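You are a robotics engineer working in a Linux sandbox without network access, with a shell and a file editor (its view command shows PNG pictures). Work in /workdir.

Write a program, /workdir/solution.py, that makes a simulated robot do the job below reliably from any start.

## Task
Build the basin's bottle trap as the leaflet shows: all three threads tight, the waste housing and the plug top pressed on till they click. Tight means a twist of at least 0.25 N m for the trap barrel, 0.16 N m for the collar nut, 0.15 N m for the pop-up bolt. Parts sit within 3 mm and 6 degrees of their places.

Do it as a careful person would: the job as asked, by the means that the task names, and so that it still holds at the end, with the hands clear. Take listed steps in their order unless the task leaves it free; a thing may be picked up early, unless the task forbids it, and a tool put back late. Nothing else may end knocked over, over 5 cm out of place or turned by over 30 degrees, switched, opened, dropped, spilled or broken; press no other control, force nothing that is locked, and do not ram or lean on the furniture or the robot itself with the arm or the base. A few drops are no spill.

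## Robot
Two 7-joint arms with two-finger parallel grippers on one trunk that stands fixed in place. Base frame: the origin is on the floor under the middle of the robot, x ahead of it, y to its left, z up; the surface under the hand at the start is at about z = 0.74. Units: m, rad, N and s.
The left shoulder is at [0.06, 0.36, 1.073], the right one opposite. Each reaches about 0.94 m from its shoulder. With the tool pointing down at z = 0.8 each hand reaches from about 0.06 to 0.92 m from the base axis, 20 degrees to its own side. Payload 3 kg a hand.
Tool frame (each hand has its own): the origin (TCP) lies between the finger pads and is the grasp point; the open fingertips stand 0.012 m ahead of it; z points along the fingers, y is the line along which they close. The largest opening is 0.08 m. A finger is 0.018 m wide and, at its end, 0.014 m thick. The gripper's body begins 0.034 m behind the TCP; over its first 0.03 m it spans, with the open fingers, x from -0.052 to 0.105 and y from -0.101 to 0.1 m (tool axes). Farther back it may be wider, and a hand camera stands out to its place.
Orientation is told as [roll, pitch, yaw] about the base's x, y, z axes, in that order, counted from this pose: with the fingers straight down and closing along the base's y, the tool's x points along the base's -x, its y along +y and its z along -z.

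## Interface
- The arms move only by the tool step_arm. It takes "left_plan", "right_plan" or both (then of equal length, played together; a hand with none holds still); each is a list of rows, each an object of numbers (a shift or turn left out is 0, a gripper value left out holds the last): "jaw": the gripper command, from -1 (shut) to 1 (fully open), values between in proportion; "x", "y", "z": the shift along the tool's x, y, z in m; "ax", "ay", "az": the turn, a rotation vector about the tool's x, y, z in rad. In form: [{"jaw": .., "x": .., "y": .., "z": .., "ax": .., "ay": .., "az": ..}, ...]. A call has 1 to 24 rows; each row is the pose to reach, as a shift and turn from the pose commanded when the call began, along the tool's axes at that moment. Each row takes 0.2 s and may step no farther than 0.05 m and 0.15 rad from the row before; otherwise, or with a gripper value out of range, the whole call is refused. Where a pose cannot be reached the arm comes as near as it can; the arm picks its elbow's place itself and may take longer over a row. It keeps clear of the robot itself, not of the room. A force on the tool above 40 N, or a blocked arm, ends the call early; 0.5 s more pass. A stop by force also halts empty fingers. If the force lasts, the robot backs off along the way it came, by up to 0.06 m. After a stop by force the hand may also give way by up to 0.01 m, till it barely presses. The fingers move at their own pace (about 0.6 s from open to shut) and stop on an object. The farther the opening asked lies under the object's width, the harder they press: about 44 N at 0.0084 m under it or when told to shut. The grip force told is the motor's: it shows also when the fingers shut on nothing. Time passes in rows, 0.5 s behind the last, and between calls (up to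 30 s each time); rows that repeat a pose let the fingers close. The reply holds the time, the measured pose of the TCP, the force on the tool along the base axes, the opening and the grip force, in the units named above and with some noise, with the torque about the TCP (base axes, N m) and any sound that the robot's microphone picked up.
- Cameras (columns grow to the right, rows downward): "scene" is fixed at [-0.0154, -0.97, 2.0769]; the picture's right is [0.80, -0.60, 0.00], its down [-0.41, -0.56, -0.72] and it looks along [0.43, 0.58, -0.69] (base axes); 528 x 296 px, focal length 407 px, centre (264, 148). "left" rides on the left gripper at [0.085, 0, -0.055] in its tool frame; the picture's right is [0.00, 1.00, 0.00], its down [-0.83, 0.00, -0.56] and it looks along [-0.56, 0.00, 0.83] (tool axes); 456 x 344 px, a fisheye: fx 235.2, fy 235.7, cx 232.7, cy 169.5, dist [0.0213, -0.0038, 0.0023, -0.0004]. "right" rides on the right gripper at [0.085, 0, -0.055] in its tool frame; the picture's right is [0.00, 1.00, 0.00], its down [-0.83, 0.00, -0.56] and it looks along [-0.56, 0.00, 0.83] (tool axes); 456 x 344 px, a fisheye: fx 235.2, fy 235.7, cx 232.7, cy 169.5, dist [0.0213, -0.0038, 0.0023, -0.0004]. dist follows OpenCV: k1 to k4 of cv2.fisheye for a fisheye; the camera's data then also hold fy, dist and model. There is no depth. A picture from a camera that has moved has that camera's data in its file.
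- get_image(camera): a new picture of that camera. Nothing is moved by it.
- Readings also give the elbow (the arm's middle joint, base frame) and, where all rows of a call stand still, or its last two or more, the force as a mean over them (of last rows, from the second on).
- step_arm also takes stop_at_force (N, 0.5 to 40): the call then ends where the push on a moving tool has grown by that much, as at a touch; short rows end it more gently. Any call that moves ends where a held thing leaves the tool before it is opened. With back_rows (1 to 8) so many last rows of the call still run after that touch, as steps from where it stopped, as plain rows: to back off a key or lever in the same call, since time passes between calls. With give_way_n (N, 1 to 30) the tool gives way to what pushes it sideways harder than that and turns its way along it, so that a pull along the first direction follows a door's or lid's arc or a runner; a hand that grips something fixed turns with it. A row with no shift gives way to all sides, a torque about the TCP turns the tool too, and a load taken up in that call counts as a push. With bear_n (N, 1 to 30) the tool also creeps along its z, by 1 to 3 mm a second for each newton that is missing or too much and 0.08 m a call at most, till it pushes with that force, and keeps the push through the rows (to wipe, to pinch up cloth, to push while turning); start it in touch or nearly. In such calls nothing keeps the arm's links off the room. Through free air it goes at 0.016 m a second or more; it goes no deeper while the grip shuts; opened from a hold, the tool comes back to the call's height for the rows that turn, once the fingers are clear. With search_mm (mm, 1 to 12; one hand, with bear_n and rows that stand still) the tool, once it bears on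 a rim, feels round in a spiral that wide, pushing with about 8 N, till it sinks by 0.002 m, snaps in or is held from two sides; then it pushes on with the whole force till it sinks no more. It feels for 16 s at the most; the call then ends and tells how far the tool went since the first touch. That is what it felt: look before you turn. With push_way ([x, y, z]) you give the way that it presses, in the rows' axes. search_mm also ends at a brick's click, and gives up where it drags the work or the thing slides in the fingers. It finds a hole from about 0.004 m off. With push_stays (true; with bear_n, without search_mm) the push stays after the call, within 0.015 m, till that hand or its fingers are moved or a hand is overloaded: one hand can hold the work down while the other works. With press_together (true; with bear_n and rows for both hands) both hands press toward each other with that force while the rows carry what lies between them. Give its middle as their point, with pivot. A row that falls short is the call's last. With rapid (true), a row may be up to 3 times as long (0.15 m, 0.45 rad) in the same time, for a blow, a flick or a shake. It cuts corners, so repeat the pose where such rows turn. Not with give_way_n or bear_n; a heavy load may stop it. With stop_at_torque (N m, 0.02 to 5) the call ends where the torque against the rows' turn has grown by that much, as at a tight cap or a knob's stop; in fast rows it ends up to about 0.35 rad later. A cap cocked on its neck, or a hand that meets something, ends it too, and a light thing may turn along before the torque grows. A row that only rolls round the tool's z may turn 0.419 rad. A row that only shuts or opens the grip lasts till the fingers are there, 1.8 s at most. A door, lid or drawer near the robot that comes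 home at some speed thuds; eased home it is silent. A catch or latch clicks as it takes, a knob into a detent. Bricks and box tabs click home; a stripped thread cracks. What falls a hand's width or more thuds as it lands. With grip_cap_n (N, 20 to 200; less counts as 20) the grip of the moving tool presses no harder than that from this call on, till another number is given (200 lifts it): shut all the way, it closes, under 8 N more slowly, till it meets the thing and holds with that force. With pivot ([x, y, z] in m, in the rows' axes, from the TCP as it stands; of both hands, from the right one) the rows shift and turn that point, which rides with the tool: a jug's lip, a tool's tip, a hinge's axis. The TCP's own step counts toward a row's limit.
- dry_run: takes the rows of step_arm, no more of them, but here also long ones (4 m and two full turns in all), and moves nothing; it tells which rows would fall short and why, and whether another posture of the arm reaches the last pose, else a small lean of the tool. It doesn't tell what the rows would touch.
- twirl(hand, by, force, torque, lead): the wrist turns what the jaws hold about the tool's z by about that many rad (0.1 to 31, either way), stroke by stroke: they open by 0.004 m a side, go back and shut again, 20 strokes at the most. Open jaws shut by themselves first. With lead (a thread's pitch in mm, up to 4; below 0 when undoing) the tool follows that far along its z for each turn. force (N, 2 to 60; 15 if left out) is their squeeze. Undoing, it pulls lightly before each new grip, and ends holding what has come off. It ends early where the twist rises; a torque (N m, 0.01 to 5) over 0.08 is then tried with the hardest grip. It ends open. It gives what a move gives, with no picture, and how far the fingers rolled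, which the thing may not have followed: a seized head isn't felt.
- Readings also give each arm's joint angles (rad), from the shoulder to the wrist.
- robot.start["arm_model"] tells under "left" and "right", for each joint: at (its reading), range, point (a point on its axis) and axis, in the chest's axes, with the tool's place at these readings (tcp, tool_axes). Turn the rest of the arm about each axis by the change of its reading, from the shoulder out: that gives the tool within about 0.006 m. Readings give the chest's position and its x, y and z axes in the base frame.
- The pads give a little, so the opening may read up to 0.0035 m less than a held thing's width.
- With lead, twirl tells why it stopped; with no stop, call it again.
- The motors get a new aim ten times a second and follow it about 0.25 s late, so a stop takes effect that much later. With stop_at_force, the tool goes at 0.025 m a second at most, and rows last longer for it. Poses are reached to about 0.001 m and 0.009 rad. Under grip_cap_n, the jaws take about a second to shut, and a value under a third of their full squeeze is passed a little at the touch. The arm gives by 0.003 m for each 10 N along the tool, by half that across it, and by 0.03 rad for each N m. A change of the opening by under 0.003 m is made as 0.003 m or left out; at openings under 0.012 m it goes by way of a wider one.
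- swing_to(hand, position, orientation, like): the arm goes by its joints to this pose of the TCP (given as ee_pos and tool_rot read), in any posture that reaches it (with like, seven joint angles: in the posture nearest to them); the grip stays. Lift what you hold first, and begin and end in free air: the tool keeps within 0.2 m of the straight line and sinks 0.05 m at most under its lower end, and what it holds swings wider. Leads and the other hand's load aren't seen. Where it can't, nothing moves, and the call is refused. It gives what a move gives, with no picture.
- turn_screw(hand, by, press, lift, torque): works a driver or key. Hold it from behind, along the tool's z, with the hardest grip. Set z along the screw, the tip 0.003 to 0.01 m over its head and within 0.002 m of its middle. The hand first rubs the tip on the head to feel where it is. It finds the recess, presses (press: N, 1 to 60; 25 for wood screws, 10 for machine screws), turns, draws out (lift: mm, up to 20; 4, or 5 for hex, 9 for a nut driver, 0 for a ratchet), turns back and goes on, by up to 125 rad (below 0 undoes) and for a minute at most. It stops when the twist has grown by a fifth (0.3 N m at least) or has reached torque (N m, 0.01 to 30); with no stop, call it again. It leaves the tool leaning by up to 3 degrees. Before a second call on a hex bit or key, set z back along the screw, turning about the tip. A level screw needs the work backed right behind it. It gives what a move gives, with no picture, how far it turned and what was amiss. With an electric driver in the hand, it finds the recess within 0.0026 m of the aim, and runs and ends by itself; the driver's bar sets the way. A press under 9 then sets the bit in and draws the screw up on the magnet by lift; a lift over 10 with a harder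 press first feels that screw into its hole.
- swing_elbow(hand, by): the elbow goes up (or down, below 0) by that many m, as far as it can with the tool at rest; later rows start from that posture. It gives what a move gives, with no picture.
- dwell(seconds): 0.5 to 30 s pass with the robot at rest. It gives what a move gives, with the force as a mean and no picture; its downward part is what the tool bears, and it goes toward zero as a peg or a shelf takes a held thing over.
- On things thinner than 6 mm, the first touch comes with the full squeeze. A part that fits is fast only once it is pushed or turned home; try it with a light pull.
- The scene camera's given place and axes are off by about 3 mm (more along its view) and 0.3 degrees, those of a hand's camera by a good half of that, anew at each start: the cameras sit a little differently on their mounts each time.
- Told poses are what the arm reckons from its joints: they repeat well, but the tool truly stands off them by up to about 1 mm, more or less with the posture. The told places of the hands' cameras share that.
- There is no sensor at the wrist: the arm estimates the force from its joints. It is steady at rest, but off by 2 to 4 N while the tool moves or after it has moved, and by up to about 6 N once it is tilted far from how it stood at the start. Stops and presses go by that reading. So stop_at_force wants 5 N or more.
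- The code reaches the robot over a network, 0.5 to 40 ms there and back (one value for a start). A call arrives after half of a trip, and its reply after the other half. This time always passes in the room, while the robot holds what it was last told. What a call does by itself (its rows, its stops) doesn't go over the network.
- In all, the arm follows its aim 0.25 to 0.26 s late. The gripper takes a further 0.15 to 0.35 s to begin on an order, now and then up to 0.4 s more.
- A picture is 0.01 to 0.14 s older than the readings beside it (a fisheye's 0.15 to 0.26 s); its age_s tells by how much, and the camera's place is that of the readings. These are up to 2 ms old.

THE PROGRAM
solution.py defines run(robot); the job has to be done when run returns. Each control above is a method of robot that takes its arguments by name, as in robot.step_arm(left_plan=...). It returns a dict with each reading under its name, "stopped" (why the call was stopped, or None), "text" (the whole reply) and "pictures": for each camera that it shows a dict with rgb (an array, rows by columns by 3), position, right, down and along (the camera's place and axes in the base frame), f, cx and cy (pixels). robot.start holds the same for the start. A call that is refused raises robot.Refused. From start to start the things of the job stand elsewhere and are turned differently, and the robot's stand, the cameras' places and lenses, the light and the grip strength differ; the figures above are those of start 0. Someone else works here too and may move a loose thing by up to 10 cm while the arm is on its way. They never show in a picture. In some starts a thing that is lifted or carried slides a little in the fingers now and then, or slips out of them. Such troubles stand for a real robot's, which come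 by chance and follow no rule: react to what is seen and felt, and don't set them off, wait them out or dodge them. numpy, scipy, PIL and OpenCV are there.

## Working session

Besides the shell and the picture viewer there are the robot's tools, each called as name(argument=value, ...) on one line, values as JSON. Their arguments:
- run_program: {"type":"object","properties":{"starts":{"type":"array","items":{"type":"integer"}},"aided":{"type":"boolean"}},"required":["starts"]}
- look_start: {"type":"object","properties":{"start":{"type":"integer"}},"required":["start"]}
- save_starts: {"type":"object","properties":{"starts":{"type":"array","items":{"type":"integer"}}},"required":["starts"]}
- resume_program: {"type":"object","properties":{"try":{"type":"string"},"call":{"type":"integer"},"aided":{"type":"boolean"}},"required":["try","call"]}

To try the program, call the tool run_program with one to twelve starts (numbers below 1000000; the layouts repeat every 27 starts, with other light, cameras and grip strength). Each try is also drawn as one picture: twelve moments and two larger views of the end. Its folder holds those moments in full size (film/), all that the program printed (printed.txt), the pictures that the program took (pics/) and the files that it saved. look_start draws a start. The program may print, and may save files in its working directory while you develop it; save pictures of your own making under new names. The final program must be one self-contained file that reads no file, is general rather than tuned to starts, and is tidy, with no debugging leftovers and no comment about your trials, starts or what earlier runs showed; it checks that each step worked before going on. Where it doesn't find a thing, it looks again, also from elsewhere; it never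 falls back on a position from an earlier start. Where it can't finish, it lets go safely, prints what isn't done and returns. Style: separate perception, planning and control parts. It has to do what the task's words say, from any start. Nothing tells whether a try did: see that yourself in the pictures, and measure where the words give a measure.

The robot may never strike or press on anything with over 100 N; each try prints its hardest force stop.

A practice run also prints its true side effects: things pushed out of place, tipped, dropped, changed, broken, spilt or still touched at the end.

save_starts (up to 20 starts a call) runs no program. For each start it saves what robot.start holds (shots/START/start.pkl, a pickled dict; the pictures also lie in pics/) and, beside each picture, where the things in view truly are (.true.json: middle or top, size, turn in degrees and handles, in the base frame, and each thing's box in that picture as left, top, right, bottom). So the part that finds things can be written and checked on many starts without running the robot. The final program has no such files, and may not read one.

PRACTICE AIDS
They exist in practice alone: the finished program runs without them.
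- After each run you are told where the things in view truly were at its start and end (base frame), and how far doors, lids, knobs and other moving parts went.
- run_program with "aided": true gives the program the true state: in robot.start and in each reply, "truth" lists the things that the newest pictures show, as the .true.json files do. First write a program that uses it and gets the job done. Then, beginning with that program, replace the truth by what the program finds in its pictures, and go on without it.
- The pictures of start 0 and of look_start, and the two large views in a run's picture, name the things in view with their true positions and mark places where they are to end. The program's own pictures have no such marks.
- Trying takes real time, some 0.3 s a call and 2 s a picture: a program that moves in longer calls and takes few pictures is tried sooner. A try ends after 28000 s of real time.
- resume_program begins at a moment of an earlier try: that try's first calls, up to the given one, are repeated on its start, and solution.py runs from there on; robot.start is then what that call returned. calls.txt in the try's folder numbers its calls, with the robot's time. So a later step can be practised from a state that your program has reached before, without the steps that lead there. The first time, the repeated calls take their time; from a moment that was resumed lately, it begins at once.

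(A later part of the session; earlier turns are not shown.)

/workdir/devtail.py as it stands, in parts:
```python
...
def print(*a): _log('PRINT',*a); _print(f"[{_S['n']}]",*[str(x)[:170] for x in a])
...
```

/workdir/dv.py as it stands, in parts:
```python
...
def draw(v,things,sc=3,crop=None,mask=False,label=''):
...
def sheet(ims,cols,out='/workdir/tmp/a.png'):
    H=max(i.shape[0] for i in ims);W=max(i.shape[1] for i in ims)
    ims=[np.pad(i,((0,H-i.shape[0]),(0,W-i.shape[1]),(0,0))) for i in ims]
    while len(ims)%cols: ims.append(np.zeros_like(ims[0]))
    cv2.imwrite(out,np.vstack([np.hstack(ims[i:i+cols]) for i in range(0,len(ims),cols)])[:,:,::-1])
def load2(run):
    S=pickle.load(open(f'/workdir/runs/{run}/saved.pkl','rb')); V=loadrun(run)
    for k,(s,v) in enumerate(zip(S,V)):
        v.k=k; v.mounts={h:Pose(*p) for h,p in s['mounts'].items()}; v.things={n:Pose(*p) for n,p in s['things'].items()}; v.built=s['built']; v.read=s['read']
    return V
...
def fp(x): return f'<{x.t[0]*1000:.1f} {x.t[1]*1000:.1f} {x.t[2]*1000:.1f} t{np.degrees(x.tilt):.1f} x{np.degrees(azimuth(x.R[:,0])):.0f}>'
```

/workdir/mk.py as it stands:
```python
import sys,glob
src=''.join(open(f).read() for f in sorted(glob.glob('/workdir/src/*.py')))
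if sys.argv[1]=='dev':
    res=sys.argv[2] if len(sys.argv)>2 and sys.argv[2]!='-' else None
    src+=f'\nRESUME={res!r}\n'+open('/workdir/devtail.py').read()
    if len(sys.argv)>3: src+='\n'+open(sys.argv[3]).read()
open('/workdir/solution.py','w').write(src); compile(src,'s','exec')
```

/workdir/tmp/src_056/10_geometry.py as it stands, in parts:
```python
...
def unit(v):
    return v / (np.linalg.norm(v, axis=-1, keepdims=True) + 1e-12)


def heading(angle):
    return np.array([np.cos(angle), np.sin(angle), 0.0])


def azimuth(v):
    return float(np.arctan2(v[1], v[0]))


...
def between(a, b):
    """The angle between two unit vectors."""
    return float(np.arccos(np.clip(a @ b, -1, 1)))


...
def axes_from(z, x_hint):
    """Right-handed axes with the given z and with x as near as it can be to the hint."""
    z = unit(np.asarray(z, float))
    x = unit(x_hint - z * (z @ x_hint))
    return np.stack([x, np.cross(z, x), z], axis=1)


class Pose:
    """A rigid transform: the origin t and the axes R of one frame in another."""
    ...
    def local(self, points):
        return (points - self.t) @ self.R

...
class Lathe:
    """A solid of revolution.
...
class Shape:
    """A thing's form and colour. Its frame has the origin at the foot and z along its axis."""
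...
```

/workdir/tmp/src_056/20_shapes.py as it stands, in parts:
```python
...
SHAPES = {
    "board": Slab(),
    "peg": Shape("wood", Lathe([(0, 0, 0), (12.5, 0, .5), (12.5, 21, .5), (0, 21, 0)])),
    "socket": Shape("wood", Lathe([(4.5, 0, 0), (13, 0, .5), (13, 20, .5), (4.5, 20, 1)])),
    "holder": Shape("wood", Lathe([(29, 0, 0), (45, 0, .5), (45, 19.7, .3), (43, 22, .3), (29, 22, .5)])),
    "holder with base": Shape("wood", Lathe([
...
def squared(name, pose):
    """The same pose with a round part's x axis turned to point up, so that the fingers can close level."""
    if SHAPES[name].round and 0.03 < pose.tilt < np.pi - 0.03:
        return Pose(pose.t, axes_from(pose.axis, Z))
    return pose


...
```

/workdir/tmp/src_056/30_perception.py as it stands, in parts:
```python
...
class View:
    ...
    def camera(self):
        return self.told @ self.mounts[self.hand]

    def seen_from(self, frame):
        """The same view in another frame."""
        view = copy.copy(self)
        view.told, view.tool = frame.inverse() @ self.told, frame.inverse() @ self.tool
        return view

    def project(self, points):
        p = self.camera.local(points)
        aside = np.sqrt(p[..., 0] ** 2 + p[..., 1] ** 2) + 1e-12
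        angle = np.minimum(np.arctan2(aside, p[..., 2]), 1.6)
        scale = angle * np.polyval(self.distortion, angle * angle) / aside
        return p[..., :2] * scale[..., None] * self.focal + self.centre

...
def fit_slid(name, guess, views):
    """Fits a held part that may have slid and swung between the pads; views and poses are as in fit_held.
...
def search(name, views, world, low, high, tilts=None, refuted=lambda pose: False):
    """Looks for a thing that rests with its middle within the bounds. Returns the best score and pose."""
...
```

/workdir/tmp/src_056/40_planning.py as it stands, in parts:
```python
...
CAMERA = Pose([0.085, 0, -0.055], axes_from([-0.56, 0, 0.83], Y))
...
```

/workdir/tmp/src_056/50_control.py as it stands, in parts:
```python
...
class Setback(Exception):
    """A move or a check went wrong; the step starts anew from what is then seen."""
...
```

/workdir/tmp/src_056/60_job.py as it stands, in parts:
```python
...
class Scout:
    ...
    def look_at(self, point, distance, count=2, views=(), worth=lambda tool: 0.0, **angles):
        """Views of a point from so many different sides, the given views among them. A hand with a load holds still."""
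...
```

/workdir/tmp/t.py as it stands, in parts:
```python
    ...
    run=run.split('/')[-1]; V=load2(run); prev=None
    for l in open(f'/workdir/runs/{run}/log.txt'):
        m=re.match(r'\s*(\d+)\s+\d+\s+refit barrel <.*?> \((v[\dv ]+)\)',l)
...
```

```bash
cd /workdir; for r in runs/05[16]_start*; do echo $r $(grep "aim_at tube" $r/log.txt | tail -1 | grep -o "TRUTH.*") $(grep "fit_on_trap housing" $r/log.txt | head -1 | grep -o "<.*>" ) $(grep "TEXT.*heard" $r/log.txt | grep -i "click\|snap" | head -1 | cut -c1-150); done; grep -n "tube" runs/056_start322/log.txt | grep -v "travel\|look_at" | head -24 | cut -c1-230
```

```text
runs/051_start270 TRUTH [0.74, 0.069, 0.859] t0 y110.0 <741.9 69.9 892.4 t0.3 x-0> 619 1022 TEXT heard: snap
runs/051_start271 TRUTH [0.74, -0.029, 0.859] t5 y-97.0
runs/051_start273 TRUTH [0.74, 0.069, 0.859] t0 y167.0 <739.4 69.6 893.7 t0.2 x-0> 563 840 TEXT heard: snap
runs/051_start274 TRUTH [0.739, -0.03, 0.859] t0 y-22.0 <739.0 -30.4 892.2 t0.4 x-0> 538 840 TEXT heard: snap
runs/051_start275 TRUTH [0.74, -0.029, 0.859] t0 y146.0 <739.0 -28.1 892.2 t0.7 x0> 581 875 TEXT heard: snap
runs/051_start276 TRUTH [0.74, -0.03, 0.859] t0 y179.0 <739.1 -31.1 892.7 t0.4 x0> 599 911 TEXT heard: snap
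runs/051_start280 TRUTH [0.74, -0.03, 0.859] t0 y-117.0 <738.3 -29.5 893.1 t0.3 x-0> 571 870 TEXT heard: snap
runs/051_start281 TRUTH [0.74, -0.03, 0.859] t0 y109.0 <737.8 -31.4 893.3 t0.6 x-0> 650 977 TEXT heard: snap
runs/051_start283 TRUTH [0.74, -0.031, 0.859] t0 y115.0 <740.1 -31.8 893.3 t0.2 x0> 527 848 TEXT heard: snap
runs/051_start289 TRUTH [0.79, 0.07, 0.859] t0 y-19.0 <790.7 69.7 892.7 t0.0 x0> 620 946 TEXT heard: snap
runs/051_start292 TRUTH [0.741, 0.07, 0.859] t0 y57.0 <739.4 71.7 893.3 t0.4 x-0> 619 1002 TEXT heard: snap
runs/051_start294 TRUTH [0.741, 0.069, 0.859] t0 y106.0
runs/056_start299 TRUTH [0.739, -0.032, 0.859] t0 y-149.0 <738.3 -33.0 892.9 t0.5 x-0> 596 945 TEXT heard: snap
runs/056_start304 TRUTH [0.74, 0.02, 0.859] t0 y-45.0 <739.7 20.7 892.3 t0.3 x0> 770 1161 TEXT heard: snap
runs/056_start305 TRUTH [0.74, -0.031, 0.859] t0 y58.0 <739.3 -31.5 892.2 t0.6 x0> 574 896 TEXT heard: snap
runs/056_start306 TRUTH [0.741, -0.03, 0.859] t0 y35.0 <740.7 -30.5 893.2 t0.3 x0> 530 850 TEXT heard: snap
runs/056_start309 TRUTH [0.74, 0.069, 0.859] t0 y114.0 <742.6 69.4 892.9 t0.1 x-0> 655 1012 TEXT heard: snap
runs/056_start311 TRUTH [0.741, 0.07, 0.859] t0 y145.0 <740.5 71.7 893.4 t0.4 x0> 621 939 TEXT heard: snap
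runs/056_start312 TRUTH [0.791, -0.03, 0.859] t0 y174.0 <790.8 -27.4 892.7 t0.1 x0> 740 1187 TEXT heard: snap
runs/056_start313 TRUTH [0.739, -0.03, 0.859] t0 y163.0 <739.4 -31.0 892.6 t0.3 x-0> 574 895 TEXT heard: snap
runs/056_start314 TRUTH [0.789, -0.03, 0.859] t0 y123.0 <789.9 -29.0 892.6 t0.2 x0> 679 1115 TEXT heard: snap
runs/056_start315 TRUTH [0.74, -0.03, 0.859] t0 y147.0 <741.0 -28.5 892.8 t0.4 x-0> 559 861 TEXT heard: snap
runs/056_start317 TRUTH [0.74, -0.03, 0.859] t0 y21.0 <741.8 -28.8 892.4 t0.2 x-0> 573 857 TEXT heard: snap
runs/056_start322 TRUTH [0.74, -0.031, 0.859] t180 y-160.0 <739.2 -30.2 891.9 t0.0 x-0>
32:  49     58  search tube (v0 v1 v2 v3 v4 v5) . [0.5126, -0.5003] [0.9676, 0.4397] -> (0.6791 <929.6 417.3 754.7 t89.4 x-137>) mid[0.8934, 0.3842, 0.7553] TRUTH [0.894, 0.385, 0.756] t90 y133.0 cpu14
226: 294    465 ===== tube real952 cpu83
227: 294    465 inspect tube
232: 304    488  refit tube <929.6 417.3 756.0 t89.4 x43> (v49 v50) . -> (0.6777 <929.7 418.3 755.7 t90.0 x-152>) mid[0.8935, 0.3854, 0.7557] TRUTH [0.894, 0.385, 0.756] t90 y133.0 
233: 304    488 to_trap . tube -> Carry(2.1 left G<2.9 -0.0 85.3 t102.0 x180>w0.032)  
235: 309    497 refit tube <929.7 418.3 756.0 t90.0 x-138> (v51) . -> (0.5654 <929.8 418.1 756.0 t90.0 x43>) mid[0.8938, 0.3849, 0.756] TRUTH [0.894, 0.385, 0.756] t90 y133.0 
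237: 312    499 refit tube <929.8 418.1 756.0 t90.0 x43> (v51 v52) . -> (0.5604 <929.6 418.0 755.9 t90.0 x43>) mid[0.8934, 0.3849, 0.7559] TRUTH [0.894, 0.385, 0.756] t90 y133.0 
238: 312    499 take left tube G<2.9 -0.0 85.3 t102.0 x180>w0.032
241: 319    509 fit_held tube <-82.8 0.0 20.6 t102.0 x180> (v53) -> (0.6471 <-82.9 0.0 20.6 t101.9 x-180>) d[-0.0001, 0.0, -0.0] a0.001 mid[0.8934, 0.3843, 0.786] TRUTH [0.894, 0.384, 0.787] t90 y132.0 
243: 319    509 put_on left tube [24]
246: 326    518  fit_held tube <-82.9 0.0 20.6 t101.9 x-180> (v55) -> (0.4582 <-82.7 -0.1 21.3 t102.6 x180>) d[0.0002, -0.0002, 0.0007] a0.012 mid[0.7394, -0.0286, 0.938] TRUTH [0.739, -0.03, 0.934] t179 y-162.0 
248: 326    518  fit_slid tube <-82.9 0.0 20.6 t101.9 x-180> (v55) -> (0.6853 <-86.6 -0.3 19.8 t101.6 x-180>) d[-0.0036, -0.0004, -0.0008] a0.006 mid[0.74, -0.0273, 0.9346] TRUTH [0.739, -0.03, 0.934] t179 y-162.0 
252: 331    527  fit_slid tube <-82.9 0.0 20.6 t101.9 x-180> (v55 v56) -> (0.7247 <-86.8 -0.0 23.7 t103.5 x180>) d[-0.0039, -0.0001, 0.0031] a0.028 mid[0.7393, -0.0293, 0.9336] TRUTH [0.739, -0.03, 0.934] t179 y-162.0 
253: 331    527  fit_held tube <-82.9 0.0 20.6 t101.9 x-180> (v55 v56) -> (0.3939 <-82.8 -0.1 21.3 t102.5 x180>) d[0.0001, -0.0002, 0.0007] a0.010 mid[0.7394, -0.0287, 0.938] TRUTH [0.739, -0.03, 0.934] t179 y-162.0 
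255: 331    527  aim_at barrel (v54 v55) ((tube <739.6 -30.7 885.2 t1.4 x121>) (tube <739.0 -30.5 884.6 t1.5 x75>)) -> True <740.9 -30.0 795.0 t0.5 x111>TRUTH [0.734, -0.013, 0.831] t0 y111.0 
263: 343    551  fit_on_trap tube (v57 v58) . -> (0.7784 <741.4 -29.7 809.3 t0.1 x0>) mid[0.7413, -0.0297, 0.8583] TRUTH [0.741, -0.03, 0.859] t180 y-163.0 
284: 364    582  aim_at tube (v62 v63) ((washer <741.8 -30.4 929.5 t0.7 x-44>) (washer <741.1 -29.2 929.2 t0.5 x-90>)) -> True <740.6 -29.3 810.0 t0.1 x-0>TRUTH [0.741, -0.03, 0.859] t180 y-163.0 
335: 426    670  aim_at tube (v72 v73) ((nut <739.2 -30.7 931.8 t0.5 x46>) (nut <741.4 -28.4 929.6 t0.1 x0>)) -> True <741.1 -29.3 809.5 t0.1 x-0>TRUTH [0.741, -0.03, 0.859] t180 y-161.0 
427: 565    894  aim_at tube (v91 v92) ((housing <742.1 -29.0 929.4 t0.2 x46>) (housing <740.2 -29.5 929.8 t0.4 x0>)) -> False <741.1 -29.3 809.5 t0.1 x-0>TRUTH [0.74, -0.031, 0.859] t180 y-160.0 
```

```bash
cd /workdir; cat > tmp/t2.py <<'EOF'
exec(open('/workdir/dv.py').read())
V=load2('056_start322'); ims=[]
for k in (49,50,51,52,53,55):
    v=V[k]; ims.append(draw(v,{},1.4,label=v.name))
sheet(ims,3)
EOF
python tmp/t2.py
```

```text
(no output)
```

View /workdir/tmp/a.png

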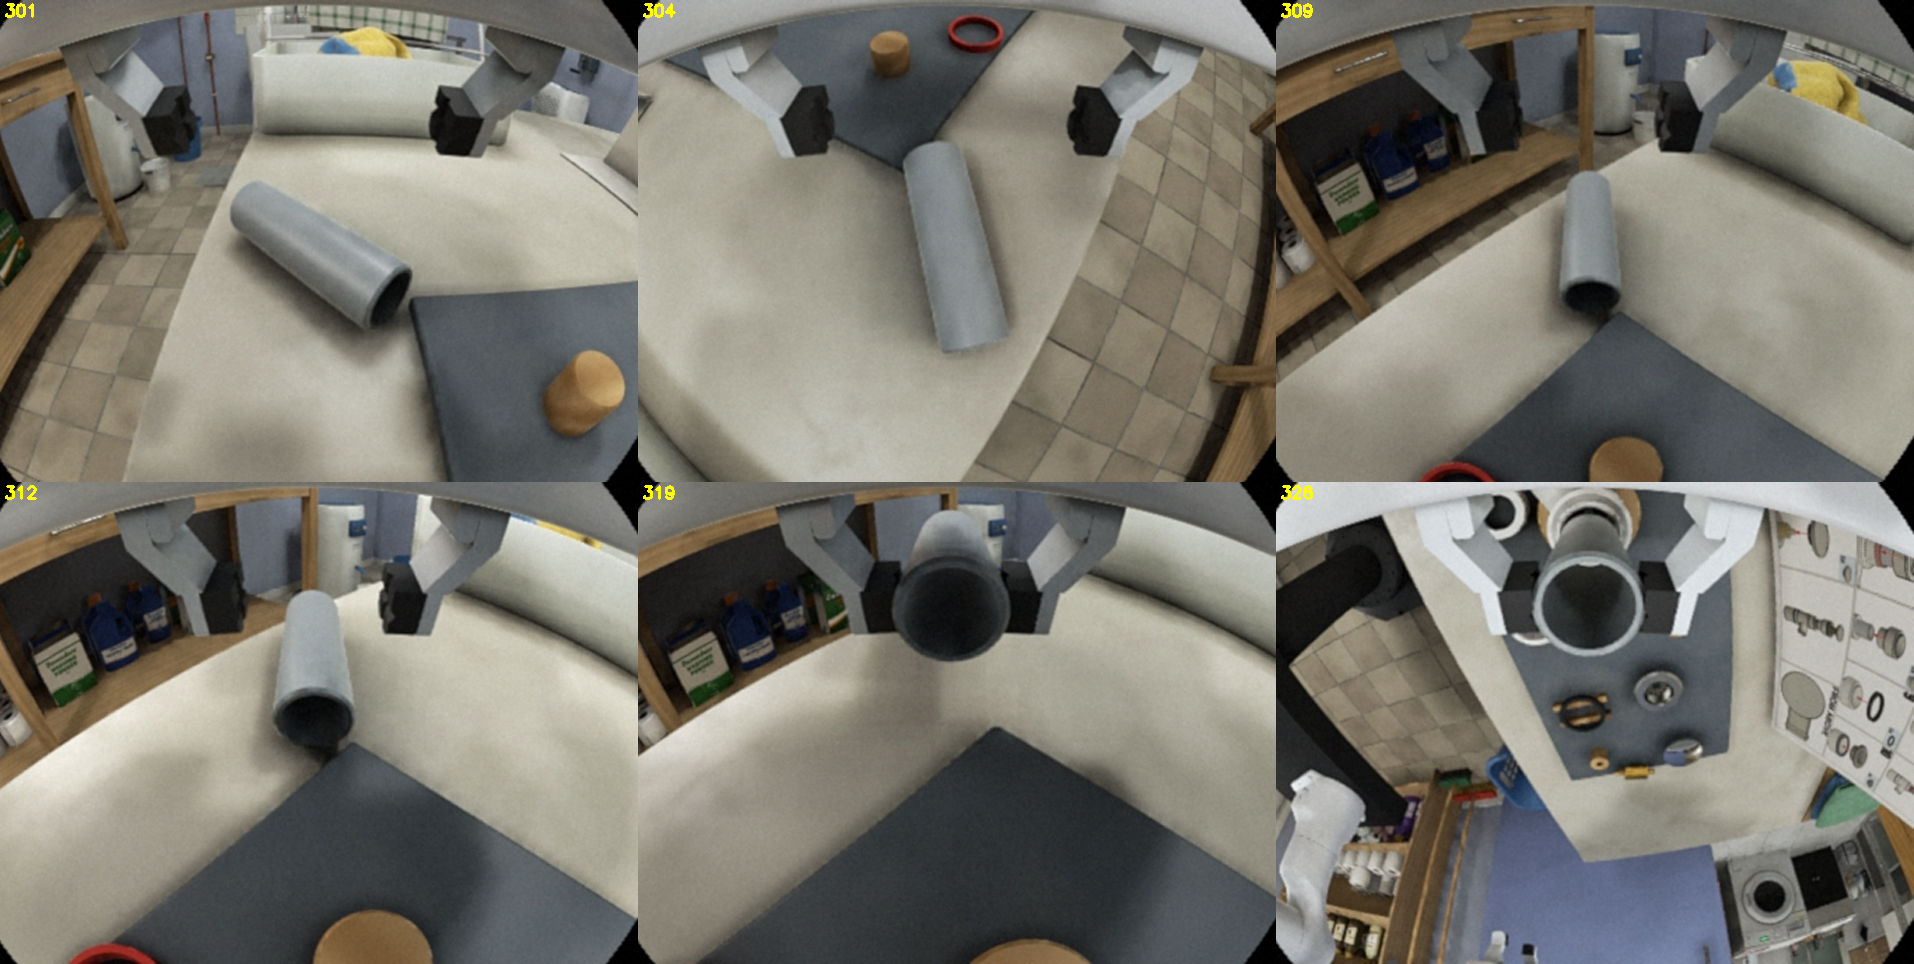

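```bash
cd /workdir; cat > tmp/t2.py <<'EOF'
exec(open('/workdir/dv.py').read())
V=load2('056_start322'); ims=[]
p=V[52].things['tube']
for k in (49,50,52):
    v=V[k]
    for z in (0.004,0.094): ims.append(draw(v,{},6,(p(z*Z),38),label=f'{v.name} '+('true top' if z<0.01 else 'true foot')))
v=V[55]; ims.append(draw(v,{},4,(v.tool.t+0.012*Z,57),label='held true foot'))
v=V[56]; ims.append(draw(v,{},4,(V[55].tool.t-0.03*Z,57),label='held'))
V=load2('056_start317')
import re
for l in open('/workdir/runs/056_start317/log.txt'):
    m=re.search(r'fit_held tube <.*?> \(v(\d+)\)',l)
    if m: v=V[int(m.group(1))]; ims.append(draw(v,{},4,(v.tool.t+0.008*Z,57),label='held true top'))
    m=re.search(r'refit tube <.*?> \(v\d+ v(\d+)\)',l)
    if m: v=V[int(m.group(1))]; ims.append(draw(v,{},4,(v.things['tube'](0.08*Z),57),label='standing'))
sheet(ims[:12],4)
EOF
python tmp/t2.py
```

```text
(no output)
```

View /workdir/tmp/a.png

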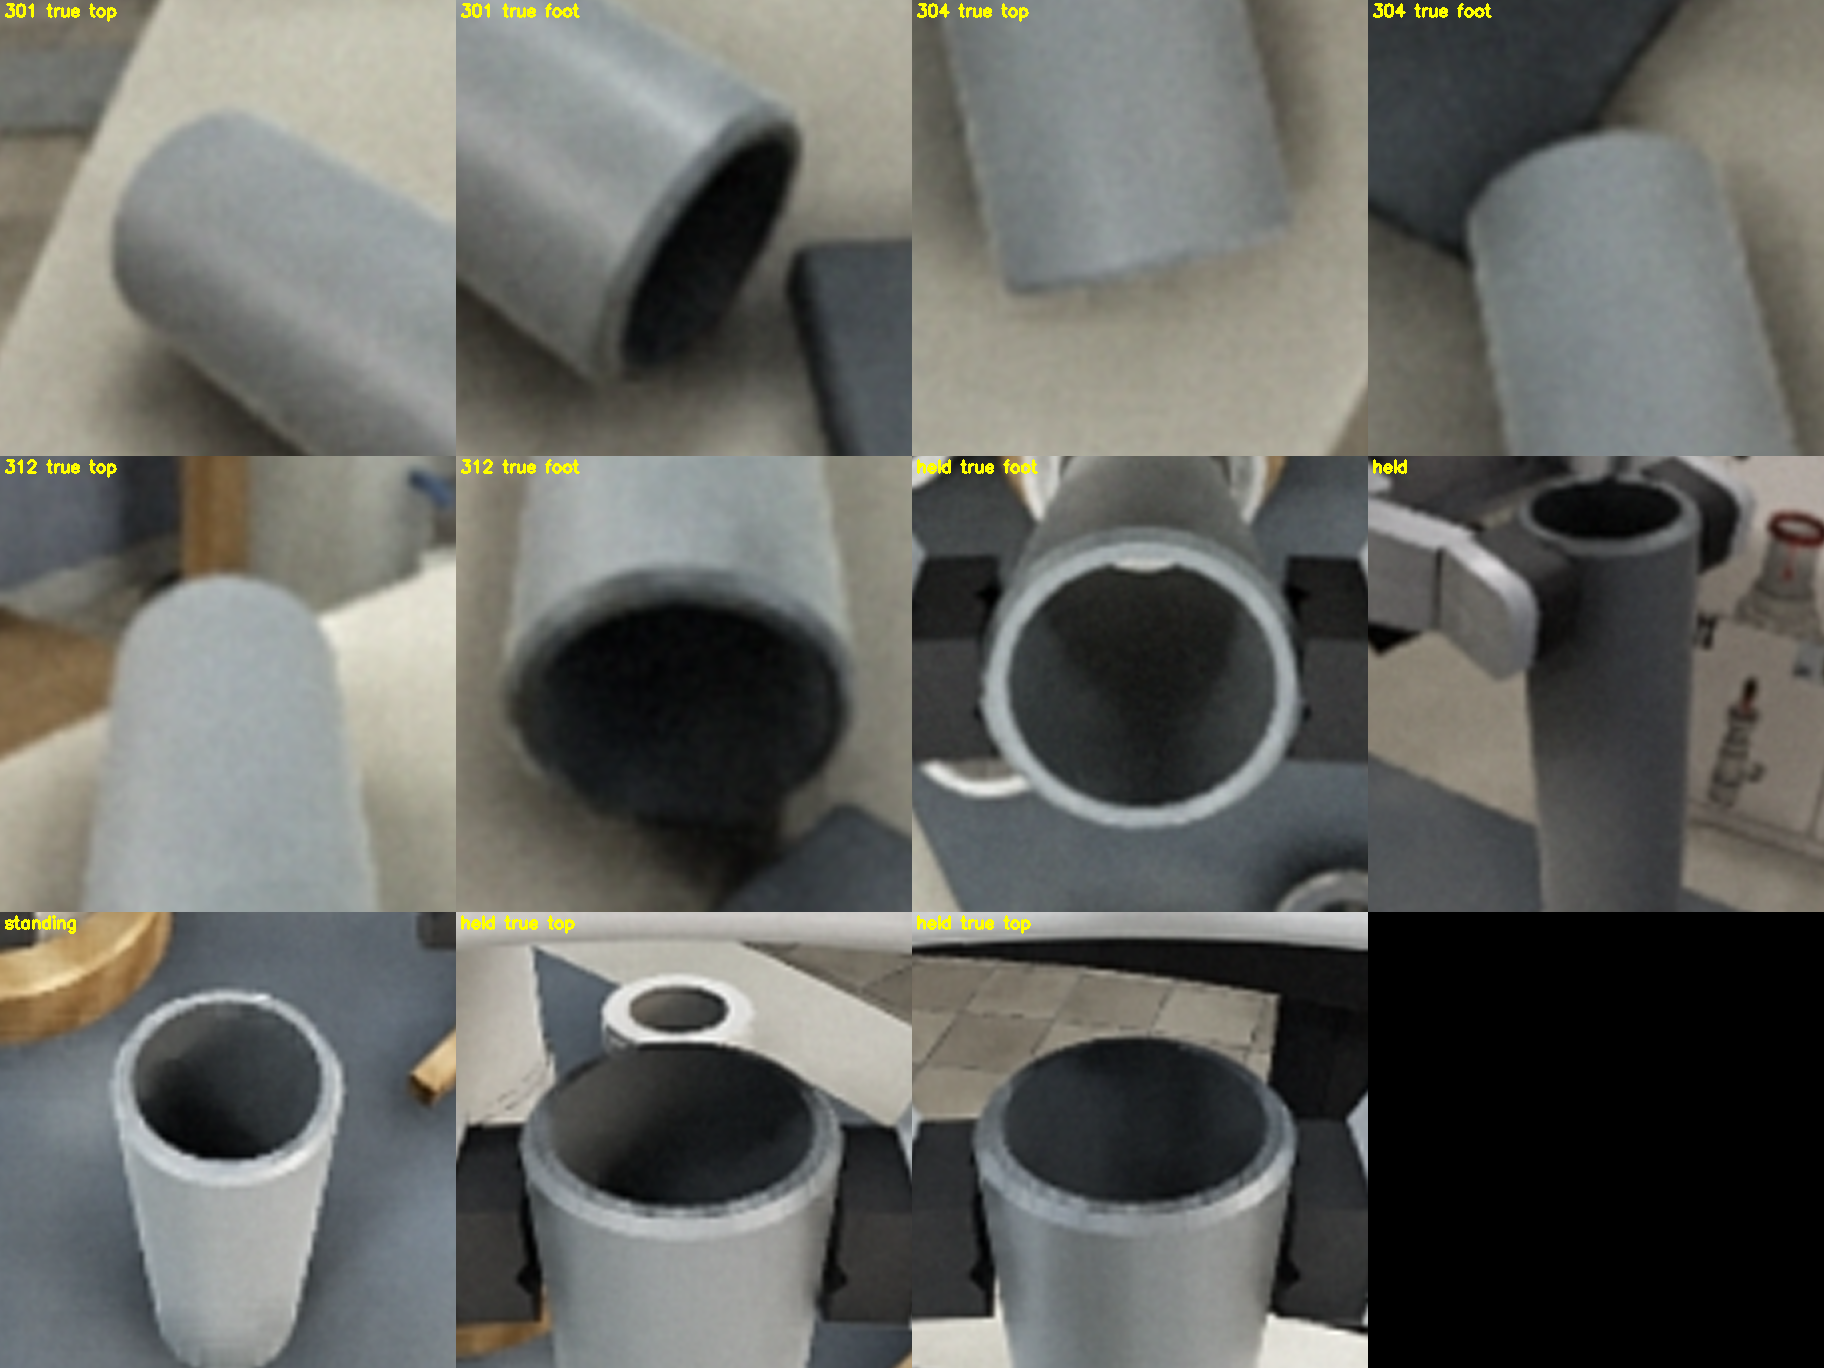

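```bash
cd /workdir; ls runs/056_start322/state*; cat > tmp/x3.py <<'EOF'
def EXTRA(job):
    w,sc=job.world,job.scout
    p=w.things['tube']
    for z in (0.0,0.098):
        pt=p(z*Z); out=p.axis*(1 if z else -1)
        for pitches,bear,dist,wf in (((0,-10,10,20),(0.0,0.2,0.4),0.075,lambda t:8*unit((t@CAMERA).t-pt)@out),
                            ((0,-10,10,20),(0.0,0.2,0.4),0.075,lambda t:-8*abs(unit((t@CAMERA).t-pt)@out)),
                            ((-20,-35,-50),(0.0,0.2,0.4),0.09,lambda t:8*unit((t@CAMERA).t-pt)@out)):
            sc.look_at(pt,dist,1,pitches=pitches,bearings=bear,worth=wf)
    raise Setback('end')
EOF
python mk.py dev /workdir/runs/056_start322/$(ls runs/056_start322 | grep state | sort -V | head -1) tmp/x3.py; grep "search tube" runs/051_start281/log.txt | cut -c1-200; grep "refit tube" runs/051_start281/log.txt | cut -c1-200
```

```text
runs/056_start322/state102.pkl
runs/056_start322/state1039.pkl
runs/056_start322/state1090.pkl
runs/056_start322/state1140.pkl
runs/056_start322/state136.pkl
runs/056_start322/state219.pkl
runs/056_start322/state294.pkl
runs/056_start322/state343.pkl
runs/056_start322/state402.pkl
runs/056_start322/state489.pkl
runs/056_start322/state49.pkl
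runs/056_start322/state547.pkl
runs/056_start322/state627.pkl
runs/056_start322/state677.pkl
runs/056_start322/state71.pkl
runs/056_start322/state727.pkl
runs/056_start322/state778.pkl
runs/056_start322/state829.pkl
runs/056_start322/state885.pkl
runs/056_start322/state936.pkl
runs/056_start322/state987.pkl
  48     54  search tube (v0 v1 v2 v3 v4 v5) . [0.5118, -0.501] [0.9668, 0.439] -> (0.5427 <763.3 353.0 755.3 t90.5 x-92>) mid[0.7649, 0.402, 0.7549] TRUTH [0.765, 0.402, 0.756] t90 y179.0 cpu21
 370    564    search tube (v63 v64) . [0.6365, 0.3121] [0.8965, 0.5721] -> (0.5696 <763.5 352.8 755.6 t90.5 x-91>) mid[0.7647, 0.4018, 0.7552] TRUTH [0.765, 0.402, 0.756] t90 y179.0 
 348    536  refit tube <763.3 353.0 756.8 t90.5 x88> (v59 v60) . -> (0.6222 <763.0 353.1 755.9 t90.0 x96>) mid[0.7645, 0.4021, 0.7559] TRUTH [0.765, 0.402, 0.756] t90 y179.0 
 352    543 refit tube <763.0 353.1 756.0 t90.0 x88> (v61) . -> (0.6444 <764.4 354.6 756.0 t90.0 x-91>) mid[0.7656, 0.4036, 0.756] TRUTH [0.765, 0.402, 0.756] t90 y179.0 
 355    545 refit tube <764.4 354.6 756.0 t90.0 x-91> (v61 v62) . -> (0.6899 <764.2 354.6 755.8 t90.0 x88>) mid[0.7654, 0.4036, 0.7558] TRUTH [0.765, 0.402, 0.756] t90 y179.0 
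 376    572  refit tube <763.5 352.8 756.9 t90.5 x89> (v65 v66) . -> (0.6277 <764.0 352.7 755.8 t90.0 x9>) mid[0.765, 0.4017, 0.7558] TRUTH [0.765, 0.402, 0.756] t90 y179.0 
 381    581 refit tube <764.0 352.7 756.0 t90.0 x89> (v67) . -> (0.6594 <764.1 354.3 756.0 t90.0 x89>) mid[0.7653, 0.4033, 0.756] TRUTH [0.765, 0.402, 0.756] t90 y179.0 
 384    582 refit tube <764.1 354.3 756.0 t90.0 x89> (v67 v68) . -> (0.7313 <764.1 354.0 755.9 t90.0 x89>) mid[0.7652, 0.403, 0.7559] TRUTH [0.765, 0.402, 0.756] t90 y179.0 
```

run_program(starts=[322], aided=true)

```text
start 322: the program ran to its end; ended at 37 s after 28 calls; force stops 0; side effects: none; picture: runs/057_start322/film.png
truly, at the start (base frame, m): hair sieve middle [0.746, -0.137, 0.777], turned 169.0 degrees; base seal middle [0.672, 0.105, 0.759], turned -90.0 degrees; dip tube middle [0.894, 0.385, 0.756], turned 133.0 degrees; tube washer middle [0.746, 0.319, 0.751], turned 34.0 degrees; waste gasket middle [0.672, -0.255, 0.76], turned -90.0 degrees; strainer flange middle [0.817, -0.08, 0.757], turned 3.0 degrees; trap barrel middle [0.768, 0.205, 0.772], turned 164.0 degrees; collar nut middle [0.665, -0.004, 0.758], turned 17.0 degrees; waste housing middle [0.666, -0.107, 0.769], turned -158.0 degrees; pop-up bolt middle [0.717, -0.39, 0.759], turned 77.0 degrees; plug top middle [0.792, -0.36, 0.758], turned 35.0 degrees; trap base middle [0.74, -0.03, 0.776], turned -90.0 degrees; grey draining board middle [0.74, -0.03, 0.755], turned -90.0 degrees
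truly, at the end (base frame, m): hair sieve middle [0.746, -0.137, 0.777], turned 169.0 degrees; base seal middle [0.672, 0.105, 0.759], turned -90.0 degrees; dip tube middle [0.894, 0.385, 0.756], turned 133.0 degrees; tube washer middle [0.746, 0.319, 0.751], turned 34.0 degrees; waste gasket middle [0.672, -0.255, 0.76], turned -90.0 degrees; strainer flange middle [0.817, -0.08, 0.757], turned 3.0 degrees; trap barrel middle [0.768, 0.205, 0.772], turned 164.0 degrees; collar nut middle [0.665, -0.004, 0.758], turned 17.0 degrees; waste housing middle [0.666, -0.107, 0.769], turned -158.0 degrees; pop-up bolt middle [0.717, -0.39, 0.759], turned 77.0 degrees; plug top middle [0.792, -0.36, 0.758], turned 35.0 degrees
[72] Stopping: end
[77] Not done: base, sieve, seal, barrel, tube, washer, nut, housing, gasket, flange, bolt, plug
```

```bash
cd /workdir; cat > tmp/t2.py <<'EOF'
exec(open('/workdir/dv.py').read())
V=load2('057_start322'); ims=[]
p=V[0].things['tube']; print(fp(p),len(V))
for k,v in enumerate(V):
    z=0.0 if k<3 else 0.098
    ims.append(draw(v,{},4,(p(z*Z),78),label=f'{v.name} '+('true top' if z<0.01 else 'true foot')))
sheet(ims,3)
EOF
python tmp/t2.py
```

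```text
<929.6 417.3 756.0 t89.4 x43> 6
```

View /workdir/tmp/a.png

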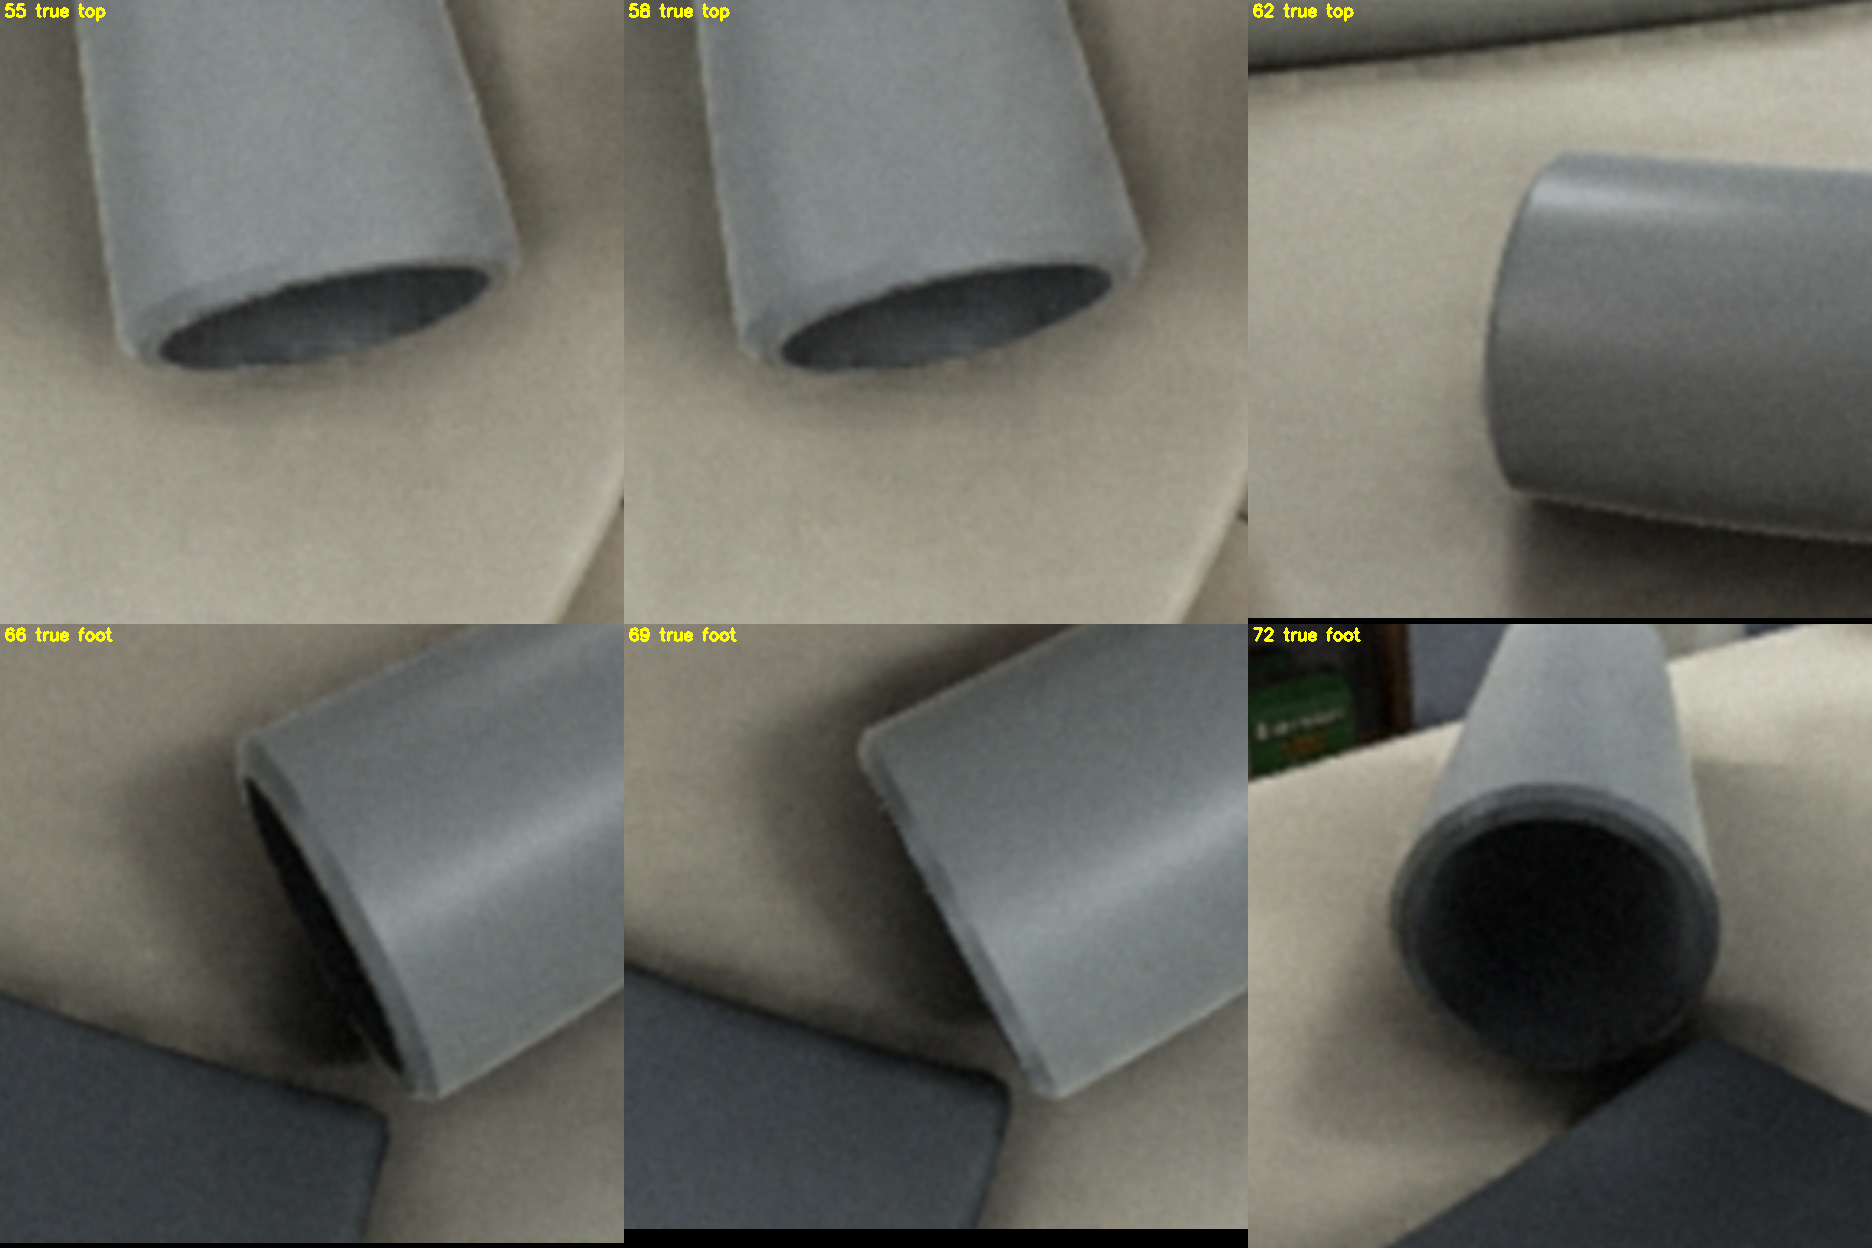

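```bash
cd /workdir; cat > tmp/t2.py <<'EOF'
exec(open('/workdir/dv.py').read())
import re
ims=[]; 
SHAPES['rim']=Shape('neutral',Lathe([(13,90,0),(13.01,90,0),(13.01,98,0),(13,98,1)]))
for run in ('056_start322','051_start281','056_start317','056_start315','056_start313'):
    V=load2(run)
    for l in open(f'/workdir/runs/{run}/log.txt'):
        m=re.search(r'fit_held tube <.*?> \(v(\d+)\) -> \(\S+ <(\S+) (\S+) (\S+) t(\S+) x(\S+)>',l)
        if not m: continue
        v=V[int(m.group(1))]; t=np.array([float(x) for x in m.groups()[1:4]])/1000; ti,az=np.radians([float(m.group(5)),float(m.group(6))])
        ax=unit(np.array([-t[0],0,0.003-t[2]])); 
        vv=v.seen_from(v.tool); s,p=fit_slid('tube',Pose(t,axes_from(ax,Y)),[v])
        p=squared('tube',p)
        # polar unwrap on the end plane
        e=p.local(vv.camera.t); b=azimuth(e)
        A=b+np.linspace(-np.pi,np.pi,240); R=np.arange(0.010,0.019,0.00005)
        pts=p(np.array([[r*heading(a)+0.098*Z for a in A] for r in R]))
        im=cv2.remap(np.ascontiguousarray(v.rgb),vv.project(pts).astype(np.float32),None,cv2.INTER_CUBIC)
        im=np.clip(im.astype(float)*(200/np.percentile(im[60:120],90)),0,255).astype(np.uint8)
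        im=cv2.resize(im,None,fx=2.5,fy=1.5)
        for r in (13,14,15,16): im[int((r-10)*30),:12]=(255,0,0); im[int((r-10)*30),295:305]=(255,0,0)
        cv2.putText(im,f'{run[-3:]} {v.name} el{np.degrees(between(unit(e-0.098*Z),Z)):.0f} d{np.linalg.norm(e-0.098*Z):.3f}',(4,16),0,0.55,(255,255,0),2); ims.append(im)
sheet(ims,3)
EOF
python tmp/t2.py
```

```text
(no output)
```

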